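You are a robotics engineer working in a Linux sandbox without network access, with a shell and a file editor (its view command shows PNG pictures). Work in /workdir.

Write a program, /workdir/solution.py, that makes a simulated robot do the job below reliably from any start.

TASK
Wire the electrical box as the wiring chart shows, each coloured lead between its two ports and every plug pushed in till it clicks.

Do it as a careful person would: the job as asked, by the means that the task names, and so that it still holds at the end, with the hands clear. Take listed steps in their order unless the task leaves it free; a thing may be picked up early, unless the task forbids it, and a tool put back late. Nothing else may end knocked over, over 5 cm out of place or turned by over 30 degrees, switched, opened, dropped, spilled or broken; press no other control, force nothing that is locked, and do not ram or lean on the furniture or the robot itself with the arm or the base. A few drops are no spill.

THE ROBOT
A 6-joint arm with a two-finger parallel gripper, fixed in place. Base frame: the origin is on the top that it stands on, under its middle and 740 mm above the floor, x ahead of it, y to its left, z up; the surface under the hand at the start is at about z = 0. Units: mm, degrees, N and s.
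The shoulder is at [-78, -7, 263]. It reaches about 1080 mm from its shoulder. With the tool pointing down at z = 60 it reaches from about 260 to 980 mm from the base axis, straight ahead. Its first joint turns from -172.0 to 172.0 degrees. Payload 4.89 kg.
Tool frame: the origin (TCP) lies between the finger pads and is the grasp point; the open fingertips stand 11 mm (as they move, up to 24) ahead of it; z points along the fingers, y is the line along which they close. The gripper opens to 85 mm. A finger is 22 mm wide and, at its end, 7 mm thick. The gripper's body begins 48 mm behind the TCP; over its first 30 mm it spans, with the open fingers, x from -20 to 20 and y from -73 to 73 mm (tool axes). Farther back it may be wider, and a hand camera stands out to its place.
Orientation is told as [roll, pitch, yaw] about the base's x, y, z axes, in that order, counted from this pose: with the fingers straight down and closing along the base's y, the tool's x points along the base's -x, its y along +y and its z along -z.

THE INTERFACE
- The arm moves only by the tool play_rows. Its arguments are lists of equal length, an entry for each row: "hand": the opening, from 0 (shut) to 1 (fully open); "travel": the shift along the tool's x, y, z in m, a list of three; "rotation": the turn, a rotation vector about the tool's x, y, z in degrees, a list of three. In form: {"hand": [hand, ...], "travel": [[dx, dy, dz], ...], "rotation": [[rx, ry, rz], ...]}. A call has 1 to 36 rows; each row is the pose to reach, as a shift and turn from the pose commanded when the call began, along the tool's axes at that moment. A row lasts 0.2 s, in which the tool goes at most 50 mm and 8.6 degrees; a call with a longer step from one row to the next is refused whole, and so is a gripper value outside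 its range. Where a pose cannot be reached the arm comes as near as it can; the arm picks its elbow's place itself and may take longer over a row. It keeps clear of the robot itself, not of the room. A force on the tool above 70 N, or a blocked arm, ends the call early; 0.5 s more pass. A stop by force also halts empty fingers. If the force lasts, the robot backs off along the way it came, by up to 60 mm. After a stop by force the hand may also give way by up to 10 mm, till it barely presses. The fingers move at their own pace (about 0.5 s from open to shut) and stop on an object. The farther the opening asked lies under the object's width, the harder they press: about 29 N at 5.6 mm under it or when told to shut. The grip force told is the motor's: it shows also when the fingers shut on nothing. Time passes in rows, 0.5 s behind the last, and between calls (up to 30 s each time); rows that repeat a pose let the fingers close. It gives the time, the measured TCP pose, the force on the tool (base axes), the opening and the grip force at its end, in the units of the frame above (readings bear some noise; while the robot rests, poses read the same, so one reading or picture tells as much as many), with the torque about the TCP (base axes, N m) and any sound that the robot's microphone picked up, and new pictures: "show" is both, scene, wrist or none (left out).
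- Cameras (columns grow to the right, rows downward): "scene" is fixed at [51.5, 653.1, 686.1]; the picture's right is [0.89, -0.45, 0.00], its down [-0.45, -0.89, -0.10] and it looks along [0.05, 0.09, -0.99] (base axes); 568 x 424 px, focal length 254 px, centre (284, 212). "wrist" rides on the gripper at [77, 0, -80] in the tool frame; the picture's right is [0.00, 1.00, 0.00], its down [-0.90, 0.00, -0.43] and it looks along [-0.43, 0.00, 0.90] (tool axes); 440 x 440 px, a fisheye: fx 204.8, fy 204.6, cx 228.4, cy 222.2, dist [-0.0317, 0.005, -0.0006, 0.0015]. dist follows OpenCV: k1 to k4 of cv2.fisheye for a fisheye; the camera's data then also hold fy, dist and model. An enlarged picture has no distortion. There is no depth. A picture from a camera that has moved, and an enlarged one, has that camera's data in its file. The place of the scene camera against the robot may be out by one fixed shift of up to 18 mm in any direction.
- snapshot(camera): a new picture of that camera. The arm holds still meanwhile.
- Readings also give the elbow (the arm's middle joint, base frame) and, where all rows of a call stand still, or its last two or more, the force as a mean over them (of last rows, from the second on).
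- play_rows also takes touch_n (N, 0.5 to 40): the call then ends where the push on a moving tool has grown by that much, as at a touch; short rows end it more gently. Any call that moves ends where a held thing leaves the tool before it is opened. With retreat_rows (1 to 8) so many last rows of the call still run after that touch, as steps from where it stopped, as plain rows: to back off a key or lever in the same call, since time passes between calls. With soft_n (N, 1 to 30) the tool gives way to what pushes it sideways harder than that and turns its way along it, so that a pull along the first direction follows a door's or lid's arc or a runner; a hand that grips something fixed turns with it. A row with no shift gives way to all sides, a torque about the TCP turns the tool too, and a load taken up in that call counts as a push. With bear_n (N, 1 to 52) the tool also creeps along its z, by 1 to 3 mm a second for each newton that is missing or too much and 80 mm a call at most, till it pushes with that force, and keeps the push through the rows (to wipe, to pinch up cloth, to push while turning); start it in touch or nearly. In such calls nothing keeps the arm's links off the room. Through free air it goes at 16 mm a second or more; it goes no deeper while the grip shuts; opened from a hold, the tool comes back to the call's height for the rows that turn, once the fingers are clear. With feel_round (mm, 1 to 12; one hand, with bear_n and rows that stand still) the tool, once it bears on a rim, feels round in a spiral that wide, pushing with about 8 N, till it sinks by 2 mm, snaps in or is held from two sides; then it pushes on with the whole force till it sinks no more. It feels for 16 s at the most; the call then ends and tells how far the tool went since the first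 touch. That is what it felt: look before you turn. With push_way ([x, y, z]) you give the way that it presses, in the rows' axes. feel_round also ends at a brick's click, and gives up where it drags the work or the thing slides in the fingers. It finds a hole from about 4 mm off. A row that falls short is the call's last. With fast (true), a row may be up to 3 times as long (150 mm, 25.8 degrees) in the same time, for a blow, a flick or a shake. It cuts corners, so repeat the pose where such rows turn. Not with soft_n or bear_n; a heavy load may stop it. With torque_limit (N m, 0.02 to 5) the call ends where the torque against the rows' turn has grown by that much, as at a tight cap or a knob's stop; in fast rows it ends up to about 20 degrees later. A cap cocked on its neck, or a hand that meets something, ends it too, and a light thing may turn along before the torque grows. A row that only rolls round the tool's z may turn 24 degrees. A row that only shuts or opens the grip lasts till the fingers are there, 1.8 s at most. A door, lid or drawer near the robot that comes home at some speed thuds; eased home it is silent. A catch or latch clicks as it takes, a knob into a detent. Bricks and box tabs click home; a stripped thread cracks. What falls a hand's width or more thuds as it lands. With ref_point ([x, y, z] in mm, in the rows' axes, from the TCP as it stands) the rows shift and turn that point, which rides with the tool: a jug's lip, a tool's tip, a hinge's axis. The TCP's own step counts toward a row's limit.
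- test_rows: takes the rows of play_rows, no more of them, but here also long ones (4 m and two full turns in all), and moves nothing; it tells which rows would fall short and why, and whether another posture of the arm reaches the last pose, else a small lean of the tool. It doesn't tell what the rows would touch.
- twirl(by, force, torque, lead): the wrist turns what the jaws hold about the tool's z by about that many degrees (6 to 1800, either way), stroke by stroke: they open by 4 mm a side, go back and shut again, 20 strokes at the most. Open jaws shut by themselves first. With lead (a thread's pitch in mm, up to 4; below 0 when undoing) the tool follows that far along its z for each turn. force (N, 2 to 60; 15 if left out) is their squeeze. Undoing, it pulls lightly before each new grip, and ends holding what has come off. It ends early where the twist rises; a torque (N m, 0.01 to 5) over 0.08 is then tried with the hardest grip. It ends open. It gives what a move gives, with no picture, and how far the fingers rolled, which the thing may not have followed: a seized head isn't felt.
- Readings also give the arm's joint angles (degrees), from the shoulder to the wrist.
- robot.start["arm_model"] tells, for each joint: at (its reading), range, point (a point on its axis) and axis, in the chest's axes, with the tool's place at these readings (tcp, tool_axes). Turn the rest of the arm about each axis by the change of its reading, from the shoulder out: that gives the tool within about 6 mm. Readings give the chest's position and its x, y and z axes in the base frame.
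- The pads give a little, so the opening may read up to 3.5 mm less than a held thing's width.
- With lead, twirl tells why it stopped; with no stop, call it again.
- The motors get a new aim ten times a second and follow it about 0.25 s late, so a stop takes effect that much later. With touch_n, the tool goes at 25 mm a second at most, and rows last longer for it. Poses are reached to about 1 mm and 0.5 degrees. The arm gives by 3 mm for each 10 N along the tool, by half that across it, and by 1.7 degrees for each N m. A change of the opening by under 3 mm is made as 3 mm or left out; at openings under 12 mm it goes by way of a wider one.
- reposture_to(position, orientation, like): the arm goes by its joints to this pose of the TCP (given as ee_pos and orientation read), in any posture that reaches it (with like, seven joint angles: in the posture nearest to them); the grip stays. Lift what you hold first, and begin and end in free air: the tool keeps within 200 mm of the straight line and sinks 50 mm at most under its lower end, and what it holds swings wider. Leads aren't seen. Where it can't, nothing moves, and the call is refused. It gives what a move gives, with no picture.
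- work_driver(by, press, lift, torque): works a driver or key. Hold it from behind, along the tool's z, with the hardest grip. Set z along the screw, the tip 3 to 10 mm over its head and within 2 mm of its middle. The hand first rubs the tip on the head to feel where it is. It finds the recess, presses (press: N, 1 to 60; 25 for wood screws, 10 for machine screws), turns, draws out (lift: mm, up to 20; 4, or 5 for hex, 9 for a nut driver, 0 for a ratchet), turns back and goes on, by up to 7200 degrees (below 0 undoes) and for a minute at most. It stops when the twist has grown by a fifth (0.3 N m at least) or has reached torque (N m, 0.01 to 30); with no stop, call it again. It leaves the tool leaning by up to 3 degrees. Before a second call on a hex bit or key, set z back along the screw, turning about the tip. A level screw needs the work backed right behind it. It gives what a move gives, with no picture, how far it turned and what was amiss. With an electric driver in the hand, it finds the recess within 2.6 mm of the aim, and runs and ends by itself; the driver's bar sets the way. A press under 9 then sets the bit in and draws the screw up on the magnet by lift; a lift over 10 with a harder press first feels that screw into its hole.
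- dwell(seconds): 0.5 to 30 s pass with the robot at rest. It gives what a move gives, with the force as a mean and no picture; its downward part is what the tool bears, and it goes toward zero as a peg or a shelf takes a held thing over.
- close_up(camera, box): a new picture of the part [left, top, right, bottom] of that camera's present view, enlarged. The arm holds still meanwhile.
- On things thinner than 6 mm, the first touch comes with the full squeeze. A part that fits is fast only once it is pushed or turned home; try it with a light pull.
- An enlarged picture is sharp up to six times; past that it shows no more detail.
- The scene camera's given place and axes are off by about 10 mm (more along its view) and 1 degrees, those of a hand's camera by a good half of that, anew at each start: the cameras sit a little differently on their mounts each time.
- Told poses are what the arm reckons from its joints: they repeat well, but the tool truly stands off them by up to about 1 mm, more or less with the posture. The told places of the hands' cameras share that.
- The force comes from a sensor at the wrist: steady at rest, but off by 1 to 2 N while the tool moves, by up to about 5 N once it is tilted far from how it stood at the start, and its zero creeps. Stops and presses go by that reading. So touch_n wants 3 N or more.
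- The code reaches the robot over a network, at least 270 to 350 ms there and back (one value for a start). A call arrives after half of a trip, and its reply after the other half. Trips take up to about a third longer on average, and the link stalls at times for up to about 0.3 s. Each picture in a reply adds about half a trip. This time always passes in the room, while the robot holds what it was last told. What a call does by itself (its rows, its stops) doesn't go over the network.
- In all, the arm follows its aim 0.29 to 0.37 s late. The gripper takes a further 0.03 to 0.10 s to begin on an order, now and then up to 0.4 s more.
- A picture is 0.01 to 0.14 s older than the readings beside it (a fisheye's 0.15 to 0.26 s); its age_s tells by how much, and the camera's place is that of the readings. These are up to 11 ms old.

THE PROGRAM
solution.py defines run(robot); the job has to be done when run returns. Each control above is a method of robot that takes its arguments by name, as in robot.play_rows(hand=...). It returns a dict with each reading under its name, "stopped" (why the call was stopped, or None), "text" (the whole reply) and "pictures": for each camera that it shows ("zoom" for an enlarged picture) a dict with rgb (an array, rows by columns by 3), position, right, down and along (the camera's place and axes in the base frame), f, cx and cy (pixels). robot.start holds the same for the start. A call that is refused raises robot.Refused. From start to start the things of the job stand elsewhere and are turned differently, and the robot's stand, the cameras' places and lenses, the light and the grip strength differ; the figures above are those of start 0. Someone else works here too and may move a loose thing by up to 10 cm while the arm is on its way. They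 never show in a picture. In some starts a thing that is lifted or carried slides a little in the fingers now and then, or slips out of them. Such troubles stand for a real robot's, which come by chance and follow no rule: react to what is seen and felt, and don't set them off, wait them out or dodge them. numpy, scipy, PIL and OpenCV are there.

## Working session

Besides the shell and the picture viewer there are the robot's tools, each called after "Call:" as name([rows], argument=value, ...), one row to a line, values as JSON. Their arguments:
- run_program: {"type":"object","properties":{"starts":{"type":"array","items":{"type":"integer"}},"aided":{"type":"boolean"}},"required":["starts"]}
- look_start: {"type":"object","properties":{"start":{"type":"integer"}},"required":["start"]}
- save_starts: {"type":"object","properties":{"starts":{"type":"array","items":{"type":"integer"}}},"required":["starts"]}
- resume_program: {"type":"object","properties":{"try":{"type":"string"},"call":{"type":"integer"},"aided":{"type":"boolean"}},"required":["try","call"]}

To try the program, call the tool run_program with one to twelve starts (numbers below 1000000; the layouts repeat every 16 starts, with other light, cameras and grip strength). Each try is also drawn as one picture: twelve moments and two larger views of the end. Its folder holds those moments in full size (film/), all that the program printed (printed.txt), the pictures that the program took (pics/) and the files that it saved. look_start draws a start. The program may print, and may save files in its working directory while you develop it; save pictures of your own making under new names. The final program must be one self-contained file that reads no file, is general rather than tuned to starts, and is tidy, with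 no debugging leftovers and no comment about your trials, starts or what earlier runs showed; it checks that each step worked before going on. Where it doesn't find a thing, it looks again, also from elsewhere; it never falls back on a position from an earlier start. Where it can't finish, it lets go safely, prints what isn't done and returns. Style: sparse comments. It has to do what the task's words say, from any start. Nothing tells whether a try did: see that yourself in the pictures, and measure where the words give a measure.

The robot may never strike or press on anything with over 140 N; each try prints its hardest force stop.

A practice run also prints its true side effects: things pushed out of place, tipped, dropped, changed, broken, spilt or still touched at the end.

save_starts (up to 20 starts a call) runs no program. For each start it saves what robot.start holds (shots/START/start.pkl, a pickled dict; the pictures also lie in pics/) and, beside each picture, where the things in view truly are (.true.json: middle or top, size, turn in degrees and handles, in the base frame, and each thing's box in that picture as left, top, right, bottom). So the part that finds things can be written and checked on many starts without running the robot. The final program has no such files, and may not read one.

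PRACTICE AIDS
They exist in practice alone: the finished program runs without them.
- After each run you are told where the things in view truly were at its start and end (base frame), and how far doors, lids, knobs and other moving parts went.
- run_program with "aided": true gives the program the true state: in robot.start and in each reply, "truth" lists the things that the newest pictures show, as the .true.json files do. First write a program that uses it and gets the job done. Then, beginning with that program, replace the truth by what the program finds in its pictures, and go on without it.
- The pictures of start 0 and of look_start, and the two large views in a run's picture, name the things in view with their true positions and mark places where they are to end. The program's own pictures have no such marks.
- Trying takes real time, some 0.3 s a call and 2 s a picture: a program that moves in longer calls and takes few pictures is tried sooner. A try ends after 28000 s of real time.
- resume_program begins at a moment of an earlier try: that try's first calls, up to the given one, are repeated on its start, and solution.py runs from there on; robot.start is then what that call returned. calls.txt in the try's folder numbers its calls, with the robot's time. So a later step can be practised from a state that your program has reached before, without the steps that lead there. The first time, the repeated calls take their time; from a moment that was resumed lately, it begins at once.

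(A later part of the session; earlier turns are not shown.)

```bash
cd /workdir && sed -n 1005,1400p solution.py
```

```text
SEATED = -16.5
SEARCH = ((0, 0), (0, 1.2), (0, -1.2), (1.2, 0), (-1.2, 0), (0, 2.5), (0, -2.5))
SIDE_FACE = grid([-15.5, 0, -6.5], [1, 0, 0], [0, 0, 1], 32, 14)


def plug_at(port, depth):
    return pose_at(PORTS[port] + [depth, 0, 0])


def before(port):
    """Where a plug waits to go in: a little high, so that it hides the hole from the camera."""
    return shifted(plug_at(port, -44), 7.5 * UP)


class Hand:
    """Takes plugs, carries them and pushes them home. The grip is the tool's pose in the held plug's axes."""

    def __init__(self, arm, tint):
        self.arm, self.tint = arm, tint
        self.held = self.grip = self.way_out = self.taken_at = None
        self.cords = []
        self.roll = 52.0

    def look(self, points, margin=4.0):
        return Sight(self.arm.look(points, margin), self.tint)

    @property
    def plug_pose(self):
        return compose(self.arm.pose, inverse(self.grip))

    def approach(self, pose):
        """The offset from which the open hand can come to a pose, from above or along its fingers; or None."""
        if self.arm.clearance(pose, GRASP_OPENING) < 4:
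            return None
        for offset in (45 * UP, -45 * tool_axes(pose)[:, 2]):
            poses = [shifted(pose, share * offset) for share in np.linspace(0, 1, 6)]
            if self.arm.within_joints(poses) and self.arm.clearance(poses, GRASP_OPENING, True, False, self.cords) > 3:
                return offset
        return None

    def suits(self, port, grip):
        """Whether the hand, with this grip, can push a plug home."""
        pose = compose(plug_at(port, SEATED), grip)
        across, _, along = tool_axes(pose).T
        front = pose[0] + FINGER_TIP * along[0] + FINGER_HALF * abs(across[0])
        face = SIDE_FACE + [SEATED, 0, 0] + PORTS[port] - pose[:3]
        bite = np.sum((np.abs(face @ across) < FINGER_HALF) & (face @ along < FINGER_TIP))
        return front < -1.5 and along[0] > 0.2 and bite > 45 and self.arm.within_joints(pose) and self.arm.clearance(pose, 18) > 4

    def close_on(self, plug, grasp, offset):
        """Comes down on a plug from the offset and grips it."""
        arm, pose = self.arm, grasp.pose(plug)
        arm.go([shifted(pose, 0.4 * offset)], step=15)
        if arm.follow([pose], step=5, touch_n=6):
            if np.linalg.norm(arm.pose[:3] - pose[:3]) > 3:
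                raise Trouble("a finger came down on something")
            pose = shifted(pose, 3 * UP)
            arm.go([pose], rest=1)
        arm.grip(0)
        if not 12 < arm.width < 24:
            arm.follow([shifted(pose, 6 * UP)])
            raise Trouble("the fingers did not close on the plug")
        lift = np.linalg.norm((pose - compose(plug.upright, grasp.local(plug)))[:3])
        self.held, self.grip = plug, shifted(grasp.local(plug, True), lift * UP)
        corners = plug.points(np.concatenate(list(PARTS.values())))
        under_box = corners[np.abs(corners[:, 1]) < BOX_HALF + 4, 0].max(initial=-3) + 3
        if under_box > 0:
            arm.go([shifted(pose, [-under_box, 0, 1])], step=5)
        self.way_out, self.taken_at = 0.7 * offset, arm.pose

    @property
    def holds_flat(self):
        return abs(self.arm.width - 2 * BODY[1]) < 0.65

    @property
    def holds_edgewise(self):
        return self.arm.width < BODY[1] + BODY[2]

    @property
    def holds_reversed(self):
        return abs(wrap(self.grip[3])) > 90

    def winding(self, poses):
        """How far the wrist would turn the held plug on a way through poses of its own."""
        return np.ptp([self.arm.unwound(compose(pose, self.grip))[3] for pose in poses])

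    def move(self, poses, **options):
        """Moves the held plug through poses of its own; returns why it was stopped, or None."""
        stopped = self.arm.follow([compose(pose, self.grip) for pose in poses], **options)
        if self.arm.width < 10:
            self.grip = None
            raise Trouble("the plug slipped out")
        return stopped

    def bring(self, poses, **options):
        stopped = self.move(poses, **options)
        if stopped:
            raise Trouble(stopped)

    def carry(self, ways, then=()):
        """Draws the plug out and takes the first clear way, a list of legs (poses, step, ease); false if there is none."""
        arm = self.arm
        out = shifted(self.plug_pose, self.way_out * (1 if arm.within_joints(shifted(arm.pose, self.way_out)) else 0.3))
        for way in ways:
            poses = [compose(pose, self.grip) for pose in [out] + [pose for leg in way for pose in leg[0]]]
            if (arm.within_joints(poses) and arm.clearance(arm.line(poses[0], poses[1:], 15.0), 18) > 4
                    and arm.reaches([*poses, *then])):
                for leg, step, ease in [([out], 15, 2), *way]:
                    self.bring(leg, step=step, ease=ease)
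                return True
        return False

    def seen_plug(self):
        """The pose of the held plug as the camera shows it."""
        expected = Plug(self.held.colour, self.plug_pose)
        sight = self.look(expected.points(CORNERS * [24, 16, 16]))
        sight.chroma *= ramp(sight.light - np.percentile(sight.light, 90), -1.15, -0.85)
        freedom = np.array([2, 0.5, 0.3, 1, 0.4, 1] if self.holds_reversed else [2, 0.5, 1, 1, 2, 1])
        fits = [fit_plug(Plug(expected.colour, expected.pose + [0, 0, 0, 0, tilt, 0]), [sight],
                         (spread, 0.4, spread, 0.5, 2 * spread, 0.5), (2.0, 1.0, 0.5, 0.3), (expected.pose, freedom))
                for tilt, spread in ((0, 1.0), (-10, 4.0), (10, 4.0))]
        seen = max(fits, key=lambda fit: fit.score - strain(fit.pose, expected.pose, freedom) / 2)
        if seen.score < 0.2:
            raise Trouble("the plug was not seen in the fingers")
        return seen.pose

    def line_up(self, port):
        """Holds the plug before its port; false if it has slid too far in the fingers to be pushed home."""
        for _ in range(3):
            self.move([before(port)], step=8, rest=2)
            seen = self.seen_plug()
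            grip, nose = compose(inverse(seen), self.arm.pose), pose_at((26, 0, 0))
            if abs(seen[4]) > 16 or not self.suits(port, grip):
                return False
            moved = np.linalg.norm((compose(seen, nose) - compose(self.plug_pose, nose))[1:3])
            self.grip = grip
            if moved < 2:
                break
        return True

    def push_home(self, port, offset=0.0):
        """Pushes the held plug in, bearing down a little as the arm gives upwards; returns if its nose entered and if it clicked."""
        arm = self.arm
        arm.heard = ""
        self.move([shifted(plug_at(port, SEATED + 3.5), offset)], step=2.5, touch_n=13, rest=1)
        entered = self.plug_pose[0] > SEATED - 6
        if entered:
            arm.press(unit(np.array([1, 0, -0.25])), 28)
            arm.follow([shifted(arm.pose, [0.38 * np.clip(arm.force[0], -19, -10), 0, 0])], rest=1)
        return entered, "snap" in arm.heard

    def insert(self, port):
        """Pushes the plug in and lets it go; without a click, tries a little to each side. False if it is still held."""
        self.way_out = np.array([-40.0, 0, 10])
        offsets = [pair for pair in SEARCH if not (self.holds_reversed and pair[0])]
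        while offsets and self.line_up(port):
            offset = np.array([0, *offsets.pop(0)])
            near = shifted(plug_at(port, -34), offset)
            self.move([near], step=8, rest=2)
            self.arm.settle(compose(near, self.grip))
            entered, clicked = self.push_home(port, offset)
            if clicked:
                self.release()
                return True
            if entered:
                offsets.sort(key=lambda pair: pair[1] >= 0)
            self.move([near], step=6)
        return False

    def press_again(self, plug, port):
        """Takes a plug that stands out of its port, keeping as clear of the others as can be, and pushes it home."""
        arm = self.arm
        grips = [grip for grip in (grasp.local(plug, True) for grasp in PLUGGING_GRASPS) if self.suits(port, grip)]
        for grip in sorted(grips, key=lambda grip: -min(10, arm.clearance(compose(plug.pose, grip), GRASP_OPENING))):
            pose = compose(plug.pose, grip)
            if arm.travel(shifted(pose, -45 * tool_axes(pose)[:, 2]), GRASP_OPENING, then=[pose]):
                if arm.follow([pose], step=5, touch_n=6) and np.linalg.norm(arm.pose[:3] - pose[:3]) > 4:
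                    raise Trouble("something is in the way to the plug")
                arm.grip(0)
                self.held, self.grip = plug, grip
                self.push_home(port)
                self.release()
                return
        raise Trouble("no grasp reaches the plug in its port")

    def take_cord(self, colour, pose):
        """Pinches a cord that lies below the hand, with both fingers beside any other cord."""
        tip, offsets = pose[:3] + FINGER_TIP * tool_axes(pose)[:, 2], np.arange(-22, 23)
        points = tip * [1, 1, 0] + grid([-11, offsets[0], 3], [1, 0, 0], [0, 1, 0], 23, len(offsets)) @ turn([pose[3], 0, 0]).T
        leads = self.look(points, 6).leads(points)
        across, taken = leads[colour].mean(1) * (np.abs(offsets) < 13), leads.max((0, 2))
        if not 2 < across.sum() < 12:
            raise Trouble("the cord is not where it was")
        middle = np.average(offsets, weights=across)
        shifts = middle + np.array([0, -1, 1, -2, 2, -3, 3])
        aside = min(shifts, key=lambda shift: taken @ ramp(np.abs(np.abs(offsets - shift) - 10.5), 6, 3))
        self.arm.go([shifted(pose, aside * ahead(pose[3] + 90))], step=5, opening=14, touch_n=6)
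        self.arm.grip(0)
        if not 0.8 < self.arm.width < 8:
            raise Trouble("the fingers did not close on the cord")

    def release(self):
        """Opens the fingers where they are and draws them back, along their length or upwards."""
        arm = self.arm
        arm.grip(max(GRASP_OPENING, arm.width + 6))
        self.grip = None
        pose = arm.to_bench(*arm.aim)
        back, up = shifted(pose, -45 * tool_axes(pose)[:, 2]), shifted(pose, 45 * UP)
        arm.follow([back if pose[0] > -70 or arm.clearance(back, GRASP_OPENING) > 10 else up], step=15, rest=1)

    def rolled(self, place, roll):
        """The pose from which a plug that is held by its wide faces can fall flat at a place; None if the arm can't get there."""
        pose = pose_at([*place[:2], 22], place[3], 0, roll)
        hand = [compose(shifted(pose, up * UP), self.grip) for up in (30, 6)]
        return pose if self.arm.clearance(hand, GRASP_OPENING) > 4 and self.arm.reaches(hand) else None

    def lay_down(self, place):
        """Sets the held plug on the table; one that is held by its wide faces is rolled over, each time the other way."""
        arm, pose = self.arm, pose_at([*place[:2], BODY[2] + 0.5], place[3])
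        if self.holds_edgewise:
            rolled = (self.rolled(place, roll) for roll in sorted((self.roll, -self.roll), key=lambda roll: abs(roll - place[5]) > 80))
            pose = next((option for option in rolled if option is not None), pose)
            self.roll = -(pose[5] or self.roll)
        while arm.clearance(compose(pose, self.grip), GRASP_OPENING) < 3 and pose[2] < 60:
            pose[2] += 2
        self.move([shifted(pose, 12 * UP)], step=15)
        if self.move([pose], step=4, touch_n=4):
            self.move([shifted(self.plug_pose, 4 * UP)], rest=1)
        self.release()

    def let_go(self):
        """Lays down what is still held, in the open if a way there is clear, and draws the hand back."""
        if self.grip is not None and self.arm.width > 10:
            now, self.way_out = self.plug_pose, np.zeros(3)
            depths = (np.clip(now[0], -270, -160), -220, min(now[0], -70))
            places = [now] if now[2] < 25 else [pose_at((x, now[1], 30), now[3]) for x in depths]
            try:
                if self.carry([([pose_at((*place[:2], now[2]), now[3]), place], 25, 2)] for place in places):
                    self.lay_down(self.plug_pose)
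                    return
            except (Trouble, self.arm.robot.Refused) as trouble:
                print("Letting go where it is:", trouble)
        if self.arm.pose[2] < 140 or self.arm.opening < GRASP_OPENING:
            self.release()


# ---------------------------------------------------------------- the job

HANG = 390.0
LANE = -250.0
TWIST = 210.0
SWEEP = ((-152, -22, 230, -15, 1.0), (-116, -85, 165, -25, 0.8), (-100, -25, 70, -10, 0.2))
LAID_CORD = np.array([(-20, 0), (-85, -6), (-150, -45), (-195, -40), (-228, 15), (-268, 122)])
SURVEY_POSES = np.array([(-93, 0, 350, 0, 0, 0), (-130, 90, 330, 15, 0, 0), (-130, -90, 300, -15, 0, 0)], float)
INSPECTION_POSES = np.array([(-70, 0, 250, 0, 20, 0), (-80, 40, 260, 10, 20, 0), (-80, -40, 260, -10, 20, 0)], float)
GAUGE_POSES = np.array([(50, 0, 330, 0, 0, 0), (45, 25, 270, 0, 0, 0), (20, 0, 300, 0, 0, 0)], float)
TOP_FACE = grid([-12, -5, BODY[2]], [4, 0, 0], [0, 5, 0], 7, 3)
HOPELESS = 14.0
TUG = 5.5
CROSSING = 5.0
ROUNDS = 120
PATIENCE = 12


class Job:
    def __init__(self, arm):
        self.arm = arm
        self.seated = {}
        self.tried = set()
        self.laid = np.zeros(len(COLOURS))
        self.attempts = [collections.Counter() for _ in COLOURS]
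        self.misses = []
        self.presses = collections.Counter()
        self.gauged = False
        self.proud = {}
        self.table = None
        find_box(arm)
        self.far = -np.sign((arm.frame.axes.T @ -arm.frame.origin)[1])
        self.visit(SURVEY_POSES, 0)
        self.hand = Hand(arm, neutral_tint(arm.look(GROUND)))
        self.wiring = read_chart(arm, self.hand.tint)
        self.furniture = list(arm.solids)

    def open_ports(self, colour):
        return [port for port in self.wiring[colour] if port not in self.seated]

    def anchor(self, colour):
        """Where the cord of a lead leaves its one seated plug, or None."""
        return next((PORTS[port] + [-40, 0, 0] for port in self.wiring[colour] if port in self.seated), None)

    def covered(self, port):
        """Whether the cords of upper plugs hang before this port."""
        return port < 6 <= max(self.seated, default=0)

    def note(self, port, colour):
        """Records the colour seated in a port, or with None that the port is empty."""
        self.seated.pop(port, None)
        if colour is not None:
            self.seated[port] = Plug(colour, plug_at(port, SEATED))
        self.arm.solids = self.furniture + [Block((-21, -8, -6), (16, 8, 6), plug.pose) for plug in self.seated.values()]

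    def spare_cords(self, share):
        """Keeps the hand off the cords behind the seated plugs, along this share of their stiff part."""
        sizes = {False: np.array([(-29, -3, -8), (0, 3, 2)]), True: np.array([(-59, -10, -25), (0, 10, 4)])}
        self.hand.cords = [Block(*(share * sizes[port > 5] - [BODY[0], 0, 0]), plug.pose) for port, plug in self.seated.items()]

    def tries_at(self, colour, place, reach=15):
        """How often a plug of this colour has been gone for, in vain, at about this place."""
        return sum(other == colour and np.linalg.norm((there - place)[:2]) < reach for other, there in self.misses)

    def visit(self, poses, vantage):
        if not any(self.arm.travel(pose, GRASP_OPENING) for pose in np.roll(poses, -vantage, 0)):
            raise Trouble("there is no way to a place above the mat")

    def port_sights(self, ports):
        """Enlarged pictures of these ports, one for each half of the box, as (port, sight)."""
        for half in ([port for port in sorted(ports) if side * PORTS[port, 1] > 0] for side in (1, -1)):
            if half:
                yield from itertools.product(half, [self.hand.look(PORTS[half, None] + [-15, 0, 0] + CORNERS * [32, 20, 10])])

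    def inspect(self, vantage):
        """Sees which of the ports worked on still hold their plugs."""
        self.visit(INSPECTION_POSES, vantage)
        for port, sight in self.port_sights(self.tried):
            plug = Plug(int(np.argwhere(self.wiring == port)[0, 0]), plug_at(port, SEATED))
            shown = sight.view.sample(plug.points(TOP_FACE), sight.mask(plug.colour)).mean()
            hole = hole_response(sight.view, PORTS[port], 2, 2, 4)[0].max()
            if hole > 0.85 and port in self.seated:
                print(f"The plug has come out of port {PORT_NAMES[port]}.")
            if hole > 0.85 or shown > 0.3:
                self.note(port, None if hole > 0.85 else plug.colour)

    def gauge(self):
        """Looks down on the plugs; returns by port those that stand out, allowing more where upper cords bar the way."""
        proud = dict(self.seated)
        for vantage in (0, 1):
            self.visit(GAUGE_POSES, vantage)
            fits = {port: fit_plug(self.seated[port], [sight], (2.5, 0.5, 0, 1.5, 0, 0), (2.0, 1.0, 0.5))
                    for port, sight in self.port_sights(self.seated)}
            usual = np.median([fit.place[0] for fit in fits.values()])
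            proud = {port: fits[port] for port in proud if usual - fits[port].place[0] > (1.7 if self.covered(port) else 0.6)}
            if not proud:
                break
        return proud

    def survey(self, vantage):
        self.visit(SURVEY_POSES, vantage)
        reach = 470 if vantage == 0 else 540
        spans = [(135, reach), (-165, 165), (-reach, -135)]
        sights = [self.hand.look(np.array([[x, y, 0] for x in (TABLE_EDGE, 50) for y in span])) for span in spans]
        wanted = [len(self.open_ports(colour)) for colour in range(len(COLOURS))]
        self.table = Table(sights, spans, wanted, list(self.seated.values()), self.furniture,
                           lambda plug: 0.15 * self.tries_at(plug.colour, plug.place))

    def curl(self, plug):
        """The side to which the cord bends from this plug: 1 for its left, -1 for its right."""
        other = self.table.partner(plug)
        return self.far if other is None else math.copysign(1, (other.place - plug.place) @ plug.axes[:, 1])

    def bend(self, plug):
        """How far the cord has turned on its way from the seated plug to this one."""
        bend = wrap(plug.heading + 180)
        looped = abs(bend) > 120 and bend * (plug.place[1] - self.anchor(plug.colour)[1]) > 0
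        return bend - looped * math.copysign(360, bend)

    def laying_costs(self):
        """By loose lead and side of its curl, what laying it next and the rest after it would cross and cover."""
        table, loose = self.table, frozenset(colour for colour in range(len(COLOURS)) if self.anchor(colour) is None)
        crossed, covered, handles = {}, {}, {}
        for colour, side in itertools.product(loose, (-1, 1)):
            cord = LAID_CORD * [1, side] + [0, PORTS[self.wiring[colour, 0], 1]]
            crossed[colour, side] = {other: ramp(table.litter([other], cord, 24), 0.2, 1.5) for other in loose}
            covered[colour, side] = table.beside(band(cord, 4) | band(cord[:2], 30), 26)
            handles[colour, side] = {plug for plug in table.plugs if plug.colour == colour and self.curl(plug) == side}
        against = np.interp(self.far * PORTS[self.wiring[:, 0], 1], (-160, -32), (2.5, 7.0))
        over = {(colour, other): self.burden(colour, [other]) for colour in loose for other in loose}

        def laying(colour, side, left, barred):
            left = left - {colour}
            barred = frozenset(plug for plug in barred | covered[colour, side] if plug.colour in left)
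            crossings = sum(crossed[colour, side][other] for other in left)
            return against[colour] * (side != self.far) + 2.5 * crossings + rest(left, barred)

        @functools.cache
        def rest(left, barred):
            return min((laying(colour, side, left, barred) + 10 * (handles[colour, side] <= barred)
                        + CROSSING * sum(over[colour, other] for other in left)
                        for colour in left for side in (-1, 1)), default=0.0)
        barred = table.beside(table.masks[[colour for colour in range(len(COLOURS)) if colour not in loose]].any(0), 22)
        costs = {key: laying(*key, loose, barred) for key in crossed}
        return {key: cost - min(costs.values()) for key, cost in costs.items()}

    def direct(self, plug, grasp, port):
        """Whether a grasp serves to push the plug home, with no long way round for the wrist."""
        if plug.on_side or grasp not in PLUGGING_GRASPS or self.covered(port) and abs(grasp.lean[1]) < TILT:
```

```bash
cd /workdir && sed -n 1400,1750p solution.py
```

```text
        if plug.on_side or grasp not in PLUGGING_GRASPS or self.covered(port) and abs(grasp.lean[1]) < TILT:
            return False
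        attempts = self.attempts[plug.colour]
        if grasp.lean[0] and (grasp.low > 2 or abs(plug.upright[4]) > 5 or attempts["all"] < attempts["reverse again at"]):
            return False
        grip = grasp.local(plug, True)
        swing = self.arm.unwound(grasp.pose(plug))[3] - self.arm.unwound(compose(plug_at(port, SEATED), grip))[3]
        return abs(swing) < 200 and self.hand.suits(port, grip)

    def grasps(self, plug, sight, port):
        """The clear grasps of a plug as (cost, grasp, approach), best first; needing a second pick costs more."""
        around = surroundings(plug, sight, self.table.others(plug), [other.colour for other in self.seated.values()])
        anchor, stiff = self.anchor(plug.colour), {0: False, 180: False}
        if plug.on_side and anchor is not None:
            for flip in stiff:
                here, straight = pose_at(plug.place, plug.heading + flip), pose_at(anchor - [230, 0, 0], 180 + flip)
                stiff[flip] = not self.arm.turns_by(here, straight, -self.bend(plug))
        costs = np.array([grasp.cost(self.direct(plug, grasp, port)) + grasp.obstruction(plug, around) + 2 * stiff[grasp.lean[0]]
                          + 0.5 * self.attempts[plug.colour][grasp.lean] + 8 * (plug.on_side and abs(grasp.lean[1]) > 20)
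                          for grasp in GRASPS])
        for k in np.argsort(costs)[:np.sum(costs < HOPELESS)]:
            offset = self.hand.approach(GRASPS[k].pose(plug))
            if offset is not None:
                yield costs[k], GRASPS[k], offset

    def on_top(self, colour):
        self.laid[colour] = self.laid.max() + 1

    def burden(self, colour, others):
        """How many of the other leads lie over this one: those laid later; for untouched leads, the pictures tell."""
        def lead(other):
            seen = 0 if self.laid[colour] and self.laid[other] else self.table.breaks(colour, other) - self.table.breaks(other, colour)
            return seen or self.laid[other] - self.laid[colour]
        return sum(lead(other) > 0 for other in others if other != colour and self.table.meet(colour, other))

    def in_lane(self, plug):
        """Whether a loose lead lies stretched out already, with this plug in front of its port."""
        other = self.table.partner(plug)
        aside = abs(plug.place[1] - PORTS[self.wiring[plug.colour, 0], 1])
        return other is not None and other.place[0] < min(-190, plug.place[0] - 60) and aside < 40 and abs(wrap(plug.heading)) < 35

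    def due(self):
        """The next port of each lead that is to be filled now; plugs in the upper row would bar the hand from the lower."""
        left = {colour: self.open_ports(colour)[0] for colour in range(len(COLOURS))
                if self.open_ports(colour) and self.attempts[colour]["all"] < 2 * PATIENCE}
        ports = {colour: port for colour, port in left.items() if self.attempts[colour]["all"] < PATIENCE} or left
        return {colour: port for colour, port in ports.items() if port < 6} or ports

    def choose(self, due):
        """The lead that is best worked on next, and its plug to take; without a plug, its cord is to be taken."""
        laying, options = self.laying_costs(), []
        for colour, port in due.items():
            costs = [(TUG + 3 * self.attempts[colour]["tug"] + laying.get((colour, self.far), 0) + 4 * (port < 6), 0, None)]
            for plug in [plug for plug in self.table.plugs if plug.colour == colour]:
                tries = self.tries_at(colour, plug.place)
                effort = next(self.grasps(plug, self.table.sight_of(plug), port), (HOPELESS,))[0]
                effort += 3 * max(0, 0.8 - plug.score) + 3 * tries
                if effort < HOPELESS:
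                    cost = effort + (-4 if self.in_lane(plug) and tries < 2 else laying.get((colour, self.curl(plug)), 0))
                    costs.append((cost - 2 * (port > 5) * ramp(plug.place[0], -210, -160), effort, plug))
            cost, effort, plug = min(costs, key=lambda option: option[0])
            cost += CROSSING * (1 + (port > 5)) * self.burden(colour, due) + 0.4 * self.attempts[colour]["all"]
            if port < 6:
                # A lead that is hard to take gets no easier while others are laid over it.
                cost -= 0.65 * min(effort, 6.5)
                cost += 0.4 * sum(0 < self.far * (PORTS[other, 1] - PORTS[port, 1]) < 130 for other in due.values())
            options.append((cost, colour, plug))
        return min(options, key=lambda option: option[0])[1:]

    def examine(self, plug):
        """Looks at a plug from nearby."""
        inward = unit(np.array([-170, 0, 0]) - plug.place * [1, 1, 0] + 1e-3)
        views = itertools.product((0, 60, 120), (plug.heading + 40 * (self.tries_at(plug.colour, plug.place) - 1), 0), (130, 190))
        poses = (pose_at(plug.place + inward * aside + UP * height - ahead(heading) * 10, heading, 10)
                 for aside, heading, height in views)
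        if not any(self.arm.travel(pose, GRASP_OPENING) for pose in poses):
            raise Trouble("there is no way to look at the plug")
        sight = self.hand.look(plug.place + CORNERS * [58, 58, 0])
        found = find_plugs(sight, plug.colour, plug.place[:2] - 25, plug.place[:2] + 25, list(self.seated.values()), self.furniture)
        found = [p for p in found if p.score > (0.45 if p.colour != WHITE else 0.55 if on_mat(p.place, -25) else 0.7)]
        if not found:
            raise Trouble("the plug is not where it was")
        return settle_plug(max(found, key=lambda p: p.score - np.linalg.norm(p.place - plug.place) / 60), [sight]), sight

    def reach_for(self, plug, sight, port):
        """Brings the open hand before a plug, for the best grasp that the arm can reach."""
        refused = set()
        for _, grasp, offset in self.grasps(plug, sight, port):
            pose = grasp.pose(plug)
            if grasp.lean not in refused and self.arm.travel(shifted(pose, offset), GRASP_OPENING, then=[pose]):
                self.attempts[plug.colour][grasp.lean] += 1
                return grasp, offset
            refused.add(grasp.lean)
        raise Trouble("no clear grasp reaches the plug")

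    def pick(self, plug, port):
        """Takes hold of a plug; true if the hold serves to push it home."""
        seen, (plug, sight) = plug.place, self.examine(plug)
        partner = self.table.partner(plug)
        if plug.on_side and partner and not self.tries_at(plug.colour, partner.place) and self.tries_at(plug.colour, seen) == 1:
            self.misses += 2 * [(plug.colour, seen)]
            raise Trouble("the plug lies on its side; its partner may do better")
        sights = [sight]
        for _ in range(3):
            grasp, offset = self.reach_for(plug, sight, port)
            sights.append(self.hand.look(plug.place + CORNERS * [30, 30, 7]))
            planned, plug = plug, settle_plug(plug, sights)
            if plug.score < 0.65 * planned.score or np.linalg.norm(plug.place - planned.place) > 10:
                raise Trouble("the plug has been moved")
            if plug.on_side == planned.on_side and self.hand.approach(grasp.pose(plug)) is not None:
                self.hand.close_on(plug, grasp, offset)
                self.on_top(plug.colour)
                return self.hand.holds_flat and self.direct(plug, grasp, port) and self.hand.suits(port, self.hand.grip)
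        raise Trouble("the plug lies otherwise than it seemed")

    def lane_ways(self, port, goal):
        """Ways that lift a loose lead clear, slowly lest it swing, and lay its other end flat behind the lane of the port."""
        hand, plug, y = self.hand, self.hand.held, PORTS[port, 1]
        if hand.plug_pose[2] > 30 or self.in_lane(plug) and not hand.holds_edgewise:
            yield [([pose_at((-100, y, 70)), goal], 20, 3)]
        side, below = self.curl(plug), (self.table.partner(plug) or plug).place
        hangs = ((0.0, HANG), (0.3, HANG), (0.6, HANG - 30))
        for aside, (inward, height), turned in itertools.product((130, 90, 50), hangs, (0, 25, 45)):
            lift = pose_at((np.clip(below[0] + 30, -190, -90), below[1] * (1 - inward), 280), plug.upright[3] * (1 - inward))
            if hand.winding([hand.plug_pose, lift]) > 150:
                lift[3] = plug.heading
            top = pose_at([LANE, y + side * aside, height] + 45 * ahead(side * turned), side * turned, 0, goal[5])
            landed = pose_at((top[0], top[1] - side * 8, 302), *top[3:])
            sweep = [pose_at((x, y + side * across, z), side * (heading + share * turned), 0, goal[5])
                     for x, across, z, heading, share in SWEEP] + [goal]
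            if hand.winding([top, *sweep]) < 150:
                yield [([lift], 30, 3), ([raised(lift, height)], 8, 2), ([top], 22, 5), ([landed], 15, 3), (sweep, 25, 5)]

    def low_ways(self, goal):
        """Ways to a place in front of the box that keep a plugged cord slack, and draw it out from under others first."""
        now, anchor = self.hand.plug_pose, self.anchor(self.hand.held.colour)
        height = goal[2] + 30 if goal[2] > 30 else 45
        among_cords = self.hand.cords and now[0] > -165 and abs(now[1]) < 260
        hub = goal[:2] if anchor is None else anchor[:2] - [150 if among_cords else 110, 0]
        lift = [raised(now, 115)] if among_cords and now[2] < 30 else []
        arrival = [pose_at((min(goal[0], -120), goal[1], height), goal[3]), shifted(goal, [-35 * (goal[2] > 30), 0, 10]), goal]
        for share, back in ((0.8 if among_cords else 0.3, 0), (0.6, 0), (0.3, 40), (0.9, 40)):
            start = pose_at([*(now[:2] + share * (hub - now[:2]) - [back, 0]), 115 if among_cords else min(height, 100)], now[3])
            yield [(lift + [start] + arrival, 30, 3)]

    def resting_places(self):
        """Places that suit the cord of the held plug, each with the turn that leads there without a loop."""
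        plug, anchor = self.hand.held, self.anchor(self.hand.held.colour)
        if anchor is None:
            heading = np.clip(wrap(plug.heading), -45, 45)
            for x, y in itertools.product(range(-110, -201, -30), range(-280, 281, 20)):
                yield pose_at((x, y, 30), heading), heading - wrap(plug.heading)
            return
        bends = ((-195, 65), (-220, 85), (-245, 100), (-265, 115))
        for side, (x, heading), aside in itertools.product((-1, 1), bends, (30, 60, 90, 120, 145)):
            yield pose_at((x, anchor[1] + side * aside, 30), side * heading), side * (heading - 180) - self.bend(plug)

    def crowding(self, place):
        """How much of other leads lies where the held plug would be laid and taken again."""
        strangers = [colour for colour in range(len(COLOURS)) if colour != self.hand.held.colour]
        return self.table.litter(strangers, [place[:3] - 20 * ahead(place[3]), place[:3] + 10 * ahead(place[3])], 65)

    def serves(self, place, port, flip):
        """Whether a plug laid at a place could be taken there, with the hand turned so, and pushed home."""
        there = Plug(self.hand.held.colour, pose_at([*place[:2], BODY[2]], place[3]))
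        grasp = next((grasp for grasp in PLUGGING_GRASPS[::4] if grasp.lean[0] == flip and self.direct(there, grasp, port)), None)
        poses = [shifted(grasp.pose(there), [0, 25 * side, 0]) for side in (-1, 1) if grasp]
        return bool(poses) and all(self.hand.approach(pose) is not None for pose in poses) and self.arm.reaches(poses)

    def free_places(self, port):
        """Places with little else on them, from which the held plug can be taken for its port; best first."""
        arm, hand, plug = self.arm, self.hand, self.hand.held
        options = [(np.linalg.norm(place[:2] - plug.place[:2]) / 75 + abs(swing) / 120 + 3 * ramp(abs(swing), 100, 160)
                    + 0.4 * self.crowding(place) + 1.5 * max(0, self.tries_at(plug.colour, place[:3], 75) - 1), place, swing)
                   for place, swing in self.resting_places()]
        for (_, place, swing), flip in sorted(itertools.product(options, (0, 180)), key=lambda pair: pair[0][0] + pair[1] / 90):
            held = [compose(raised(place, height), hand.grip) for height in (30, 45)]
            if (arm.turns_by(hand.taken_at, held[0], swing) and arm.within_joints(held) and arm.clearance(held, GRASP_OPENING) > 12
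                    and self.serves(place, port, flip) and not (hand.holds_edgewise and hand.rolled(place, hand.roll) is None)):
                yield place, swing

    def overshoot(self, place, swing):
        """How far to go past a place and back: a bent cord springs back, and a partner that is pushed along stays too near."""
        plug, partner = self.hand.held, self.table.partner(self.hand.held)
        if partner is None or self.anchor(plug.colour) is not None:
            return pose_at((0, 0, 5), np.clip(0.6 * swing, -45, 45))
        towards = unit((partner.place - plug.place) * [1, 1, 0])
        return pose_at(towards * np.clip(0.5 * (place[:3] - plug.place) @ towards, 0, 60) + 5 * UP)

    def staging_ways(self, port):
        """Ways to where the held plug can be taken better: before its port, in the open, or at least nearer the middle."""
        hand = self.hand
        if self.anchor(hand.held.colour) is None and (hand.holds_flat or hand.holds_edgewise):
            places = [pose_at((x, PORTS[port, 1] + aside, 30)) for aside in (0, -25, 25) for x in (-100, -80, -125)]
            places = list(itertools.islice((place for place in sorted(places, key=self.crowding) if self.serves(place, port, 0)), 2))
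            for roll, place in itertools.product((hand.roll, -hand.roll, 0) if hand.holds_edgewise else (0,), places):
                yield from self.lane_ways(port, place + [0, 0, 0, 0, 0, roll])
        for place, swing in itertools.islice(self.free_places(port), 6):
            for share, way in itertools.product((1.0, 0.5, 0.0), self.low_ways(place)):
                past = place + share * self.overshoot(place, swing)
                if hand.winding([place, past]) < 90:
                    yield way + [([past], 20, 1), ([place], 20, 1)]
        now = hand.plug_pose
        for share, height in itertools.product((0.45, 0.25), (max(now[2], 30), 115)):
            goal = pose_at([*(now[:2] + share * (np.array([-260, 0]) - now[:2])), height], now[3])
            yield [([raised(now, height), goal, pose_at([*goal[:2], 30], now[3])], 20, 3)]

    def wring(self):
        """Lifts a plug that is held by its wide faces and twists its plugged cord so far that a quarter turn stays in it."""
        arm, hand, plug = self.arm, self.hand, self.hand.held

        def out(length, height, turned=0):
            return pose_at([*(self.anchor(plug.colour)[:2] - [length, 0]), height], 180 + turned)
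        for top, sign in itertools.product(((120, 285), (170, 255)), (1, -1)):
            way = [out(230, 30), out(230, 160)] + [out(*top, sign * TWIST * share) for share in np.linspace(0, 1, 5)]
            poses = [compose(pose, hand.grip) for pose in way]
            if (arm.turns_by(hand.taken_at, poses[0], -self.bend(plug)) and arm.turns_by(poses[0], poses[-1], sign * TWIST)
                    and arm.clearance(poses, GRASP_OPENING) > 4 and hand.carry(self.low_ways(way[0]), then=poses)):
                for leg in (way[1:3], way[3:], way[:-1][::-1]):
                    hand.bring(leg, step=20, rest=1)
                hand.held, hand.taken_at = Plug(plug.colour, hand.plug_pose), arm.pose
                hand.roll = sign * abs(hand.roll)
                return

    def transfer(self, plug, port):
        """Plugs a plug in; one that cannot be held for that is laid where it can."""
        hand, loose = self.hand, self.anchor(plug.colour) is None
        if self.pick(plug, port) and hand.carry(self.lane_ways(port, before(port)) if loose else self.low_ways(before(port))):
            self.tried.add(port)
            if hand.insert(port):
                self.note(port, plug.colour)
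                self.attempts[plug.colour].clear()
                self.misses = [miss for miss in self.misses if miss[0] != plug.colour]
                return
            if hand.holds_reversed:
                self.attempts[plug.colour]["reverse again at"] = self.attempts[plug.colour]["all"] + 4
        if hand.holds_edgewise and not loose:
            self.wring()
        if not hand.carry(self.staging_ways(port)):
            raise Trouble("there is no way to carry the plug")
        hand.lay_down(hand.plug_pose)

    def still_end(self, colour):
        """The end of a lead that is to stay where it is while the other is drawn out."""
        plugs = sorted((plug for plug in self.table.plugs if plug.colour == colour), key=lambda plug: self.curl(plug) == self.far)
        cells = MAP[self.table.masks[colour]]
        if self.anchor(colour) is not None or not len(cells):
            return self.anchor(colour)
        return plugs[self.attempts[colour]["tug"] % len(plugs)].place if plugs else cells[cells[:, 0].argmax()]

    def pulls(self, colour, pose, hold, origin):
        """Ways to pull a cord so that its loose end follows onto the open mat, with their costs."""
        stub, depth = LEAD_LENGTH + 20 - hold.length, 160 if self.anchor(colour) is None else 230
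        strangers = [other for other in range(len(COLOURS)) if other != colour]
        for x, y in itertools.product(range(-130, -281, -15), range(-330, 331, 20)):
            goal = np.array([x, y, hold.point[2]])
            span, trail = np.linalg.norm(goal - origin), hold.end - goal
            slack = span < 0.85 * hold.length or self.anchor(colour) is None
            if slack and np.linalg.norm(trail) > np.linalg.norm(hold.end - hold.point) + 45:
                end = goal + trail * min(1.0, stub / np.linalg.norm(trail))
                cost = abs(end[0] + depth) / 25 + max(0, abs(end[1]) - 260) / 25 + max(0, 0.7 * hold.length - span) / 40
                cost += np.linalg.norm(goal - hold.point) / 150 + 0.3 * self.table.litter(strangers, [goal, end], 50)
                swing = np.clip(wrap(bearing(trail) - bearing(hold.end - hold.point)), -30, 30)
                goal = pose + pose_at(goal - hold.point + 3 * UP, swing)
                yield cost, [shifted((7 * pose + goal) / 8, 16 * UP), shifted(goal, 14 * UP), goal]

    def tug(self, colour):
        """Brings a lead into the open by its cord, where its plugs are hidden or out of reach."""
        self.survey(0)
        arm, origin = self.arm, self.still_end(colour)
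        holds = self.table.cord_holds(colour, origin)
        holds = holds[2 * self.attempts[colour]["tug"]::2][:12] + holds[:4] + holds[-4:]
        self.attempts[colour]["tug"] += 1
        for tilt, hold, flip in itertools.product((0, 25, -25), holds, (0, 180)):
            pose = Grasp(tilt, 0, flip, 0, 1).pose(Plug(colour, pose_at([*hold.point[:2], BODY[2]], hold.heading)))
            offset = self.hand.approach(pose)
            if offset is None:
                continue
            options = sorted(self.pulls(colour, pose, hold, origin), key=lambda pair: pair[0])
            ways = (way for _, way in options[:25] if arm.within_joints(way) and all(arm.turns_by(pose, p, 0) for p in way)
                    and arm.clearance(arm.line(pose, way, 15.0), GRASP_OPENING, also=self.hand.cords) > 4)
            for way in itertools.islice(ways, 3):
                if arm.travel(shifted(pose, offset), GRASP_OPENING, then=[pose, *way]):
                    self.hand.take_cord(colour, pose)
                    arm.follow(way, ease=4, rest=1, **(dict(step=12) if self.anchor(colour) is None else dict(step=3, touch_n=4)))
                    self.hand.release()
                    self.on_top(colour)
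                    return
        raise Trouble("no part of the cord can be taken")

    def step(self, vantage):
        """Does the next thing that the pictures call for; returns the vantage to look from next, or None at the end."""
        if self.tried:
            self.inspect(vantage)
        due = self.due()
        self.spare_cords(1.0 if min((self.attempts[colour]["all"] for colour in due), default=0) < 5 else 0.35)
        if self.seated and (not due or min(due.values()) > 5 and not self.covered(0) and not self.gauged):
            self.proud = self.gauge()
            port = next((port for port in self.proud if self.presses[port] < 2), None)
            if port is not None:
                self.presses[port] += 1
                self.hand.press_again(self.proud[port], port)
                return 0
            self.gauged = True
        if not due:
            return None
        self.survey(vantage)
        colour, plug = self.choose(due)
        if plug is None and vantage == 0:
            return 1 + self.attempts[colour]["tug"] % 2
        self.attempts[colour]["all"] += 1
        if plug is None:
            self.tug(colour)
        else:
            self.misses.append((colour, plug.place))
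            self.transfer(plug, due[colour])
        return 0

    def work(self):
        vantage = 0
        for _ in range(ROUNDS):
            try:
                vantage = self.step(vantage)
            except (Trouble, ValueError, self.arm.robot.Refused) as trouble:
                print("Looking again:", trouble)
                self.hand.let_go()
                vantage = 0
            if vantage is None:
                break
        self.visit(SURVEY_POSES, 0)

    def undone(self):
        missing = [f"{name} is not in port {PORT_NAMES[port]}"
                   for colour, name in enumerate(COLOURS) for port in self.open_ports(colour)]
        return missing + [f"the plug in port {PORT_NAMES[port]} may not be fully home" for port in self.proud]


def run(robot):
    job = None
    try:
        job = Job(Arm(robot))
        job.work()
    except (Trouble, robot.Refused) as trouble:
        print("Stopped:", trouble)
    undone = ["no lead is plugged in"] if job is None else job.undone()
    print("Not done: " + "; ".join(undone) if undone else "All six leads are plugged in as the chart shows.")
```

```bash
cd /workdir && grep -n "log(" src/g_*.py src/h_*.py src/f_*.py | grep -i "again\|gauge\|proud\|push\|heard" ; echo; grep -il "again" runs/0[456]*/printed.txt | wc -l; grep -h -i -A3 "press.*again\|^.*proud" runs/0[56]*/printed.txt | head -60; ls; cat NOTES* 2>/dev/null | head -50
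```

```text
src/g_job.py:155:        log("push", self.plug_pose[0], arm.force, arm.heard)
src/g_job.py:159:            log("press", self.plug_pose[0], arm.force, arm.heard, self.plug_pose[1:] - plug_at(port, 0)[1:])
src/g_job.py:357:            log("gauge", *[f"{port}:{fit.place[0] - SEATED:.1f}/{fit.heading:.1f}/{fit.score:.2f}" for port, fit in sorted(fits.items())])
src/g_job.py:722:                log("PROUD", port, self.proud[port])

8
b_one.py
b_pull.py
b_stretch.py
b_tug.py
b_twist.py
b_work.py
ba.py
ba2.py
cal6.pkl
cal6b.pkl
cases.pkl
dump.py
e1.py
ed.py
endmont.py
exp1.py
exp2.py
exp3.py
expc.py
fake.py
final.py
final_solution.py
lib.py
m1.py
m2.py
m3.py
matf.py
mk.sh
mkres.py
mkroll.py
mont.py
off.py
pics
rep.py
rep.sh
runs
shots
solution.py
src
src_030
src_031
src_032
src_038b
src_049
src_060
src_061
src_062
src_066
src_067
st.py
start0
sv.py
t1.py
t10.py
t11.py
t12.py
t13.py
t14.py
t15.py
t16.py
t17.py
t18.py
t19.py
t2.py
t20.py
t21.py
t22.py
t23.py
t24.py
t25.py
t26.py
t27.py
t28.py
t29.py
t3.py
t30.py
t31.py
t32.py
t33.py
t34.py
t35.py
t36.py
t37.py
t38.py
t39.py
t4.py
t40.py
t41.py
t42.py
t43.py
t44.py
t45.py
t5.py
t50.py
t51.py
t52.py
t53.py
t54.py
t55.py
t56.py
t57.py
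t58.py
t59.py
t6.py
t60.py
t61.py
t62.py
t63.py
t64.py
t65.py
t66.py
t7.py
t8.py
t9.py
tile.py
tops.pkl
unused.py
vgrep: src/h_*.py: No such file or directory
```

```bash
cd /workdir && tail -3 runs/068_start334/calls.txt runs/068_start333/calls.txt runs/068_start330/calls.txt; cat mkres.py; cat mk.sh; cat final.py
```

```text
"""python3 mkres.py RUN TIME body  -> src/x_res.py, prints the call to resume from (the survey logged at TIME)"""
import sys,re
run,t,body=sys.argv[1],int(sys.argv[2]),sys.argv[3]
L=open(f'runs/{run}/log.txt').read()
cal=re.search(r'CAL \[([^\]]*)\] \[([^\]]*)\]',L)
ch=re.search(r'chart \[([^\]]*)\]',L)
seated=set()
for l in L.splitlines():
    m=re.match(r'(\d+)s (SEATED|GONE) (\d+)',l)
    if m and int(m[1])<=t: (seated.add)(int(m[3]))
calls=[l.split() for l in open(f'runs/{run}/calls.txt')]
call=[c[0] for c in calls if c[3]=='close_up' and float(c[1])<t+1][-1]
tup=lambda s:tuple(map(float,s.split()))
src=open('src/y_resume.py').read()+f'''

def resumed_job(robot):
    arm = resumed(robot, {tup(cal[1])}, {tup(cal[2])}); arm.opening = GRASP_OPENING
    job = Job.__new__(Job); job.arm = arm; job.seated = {{}}; job.furniture = list(arm.solids) + [CHART_ROOM]
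    job.tried = {seated or 'set()'}; job.laid = np.zeros(6); job.attempts = [collections.Counter() for _ in COLOURS]
    job.misses = []; job.presses = collections.Counter(); job.gauged = True; job.proud = {{}}
    job.far = -np.sign((arm.frame.axes.T @ -arm.frame.origin)[1])
    job.hand = Hand(arm, neutral_tint(arm.look(GROUND)))
    job.wiring = np.array({[int(x) for x in ch[1].split()]}).reshape(6, 2)
    arm.solids = list(job.furniture)
    for port in job.tried: job.note(port, int(np.argwhere(job.wiring == port)[0, 0]))
    job.spare_cords(1.0)
    return job
'''+open(body).read()
open('src/x_res.py','w').write(src)
print(run,'call',call,sorted(seated))
cat src/[a-h]_*.py ${1:+src/$1.py} src/z_debug.py > solution.py && python3 -c "import ast;ast.parse(open('solution.py').read())" && python3 -m pyflakes solution.py 2>/dev/null | head
import glob, re, ast
text = "".join(open(f).read() for f in sorted(glob.glob("src/[a-h]_*.py")))
lines = [l for l in text.split("\n") if not re.match(r"\s*log\(", l)]
text = "\n".join(lines)
ast.parse(text)
assert "log(" not in text.replace("np.log(", "") and ".number" not in text
open("final_solution.py", "w").write(text)
print(len(lines), max(map(len, lines)), sum(len(l) > 140 for l in lines), sum(len(l) > 120 for l in lines))tail: option used in invalid context -- 3
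```

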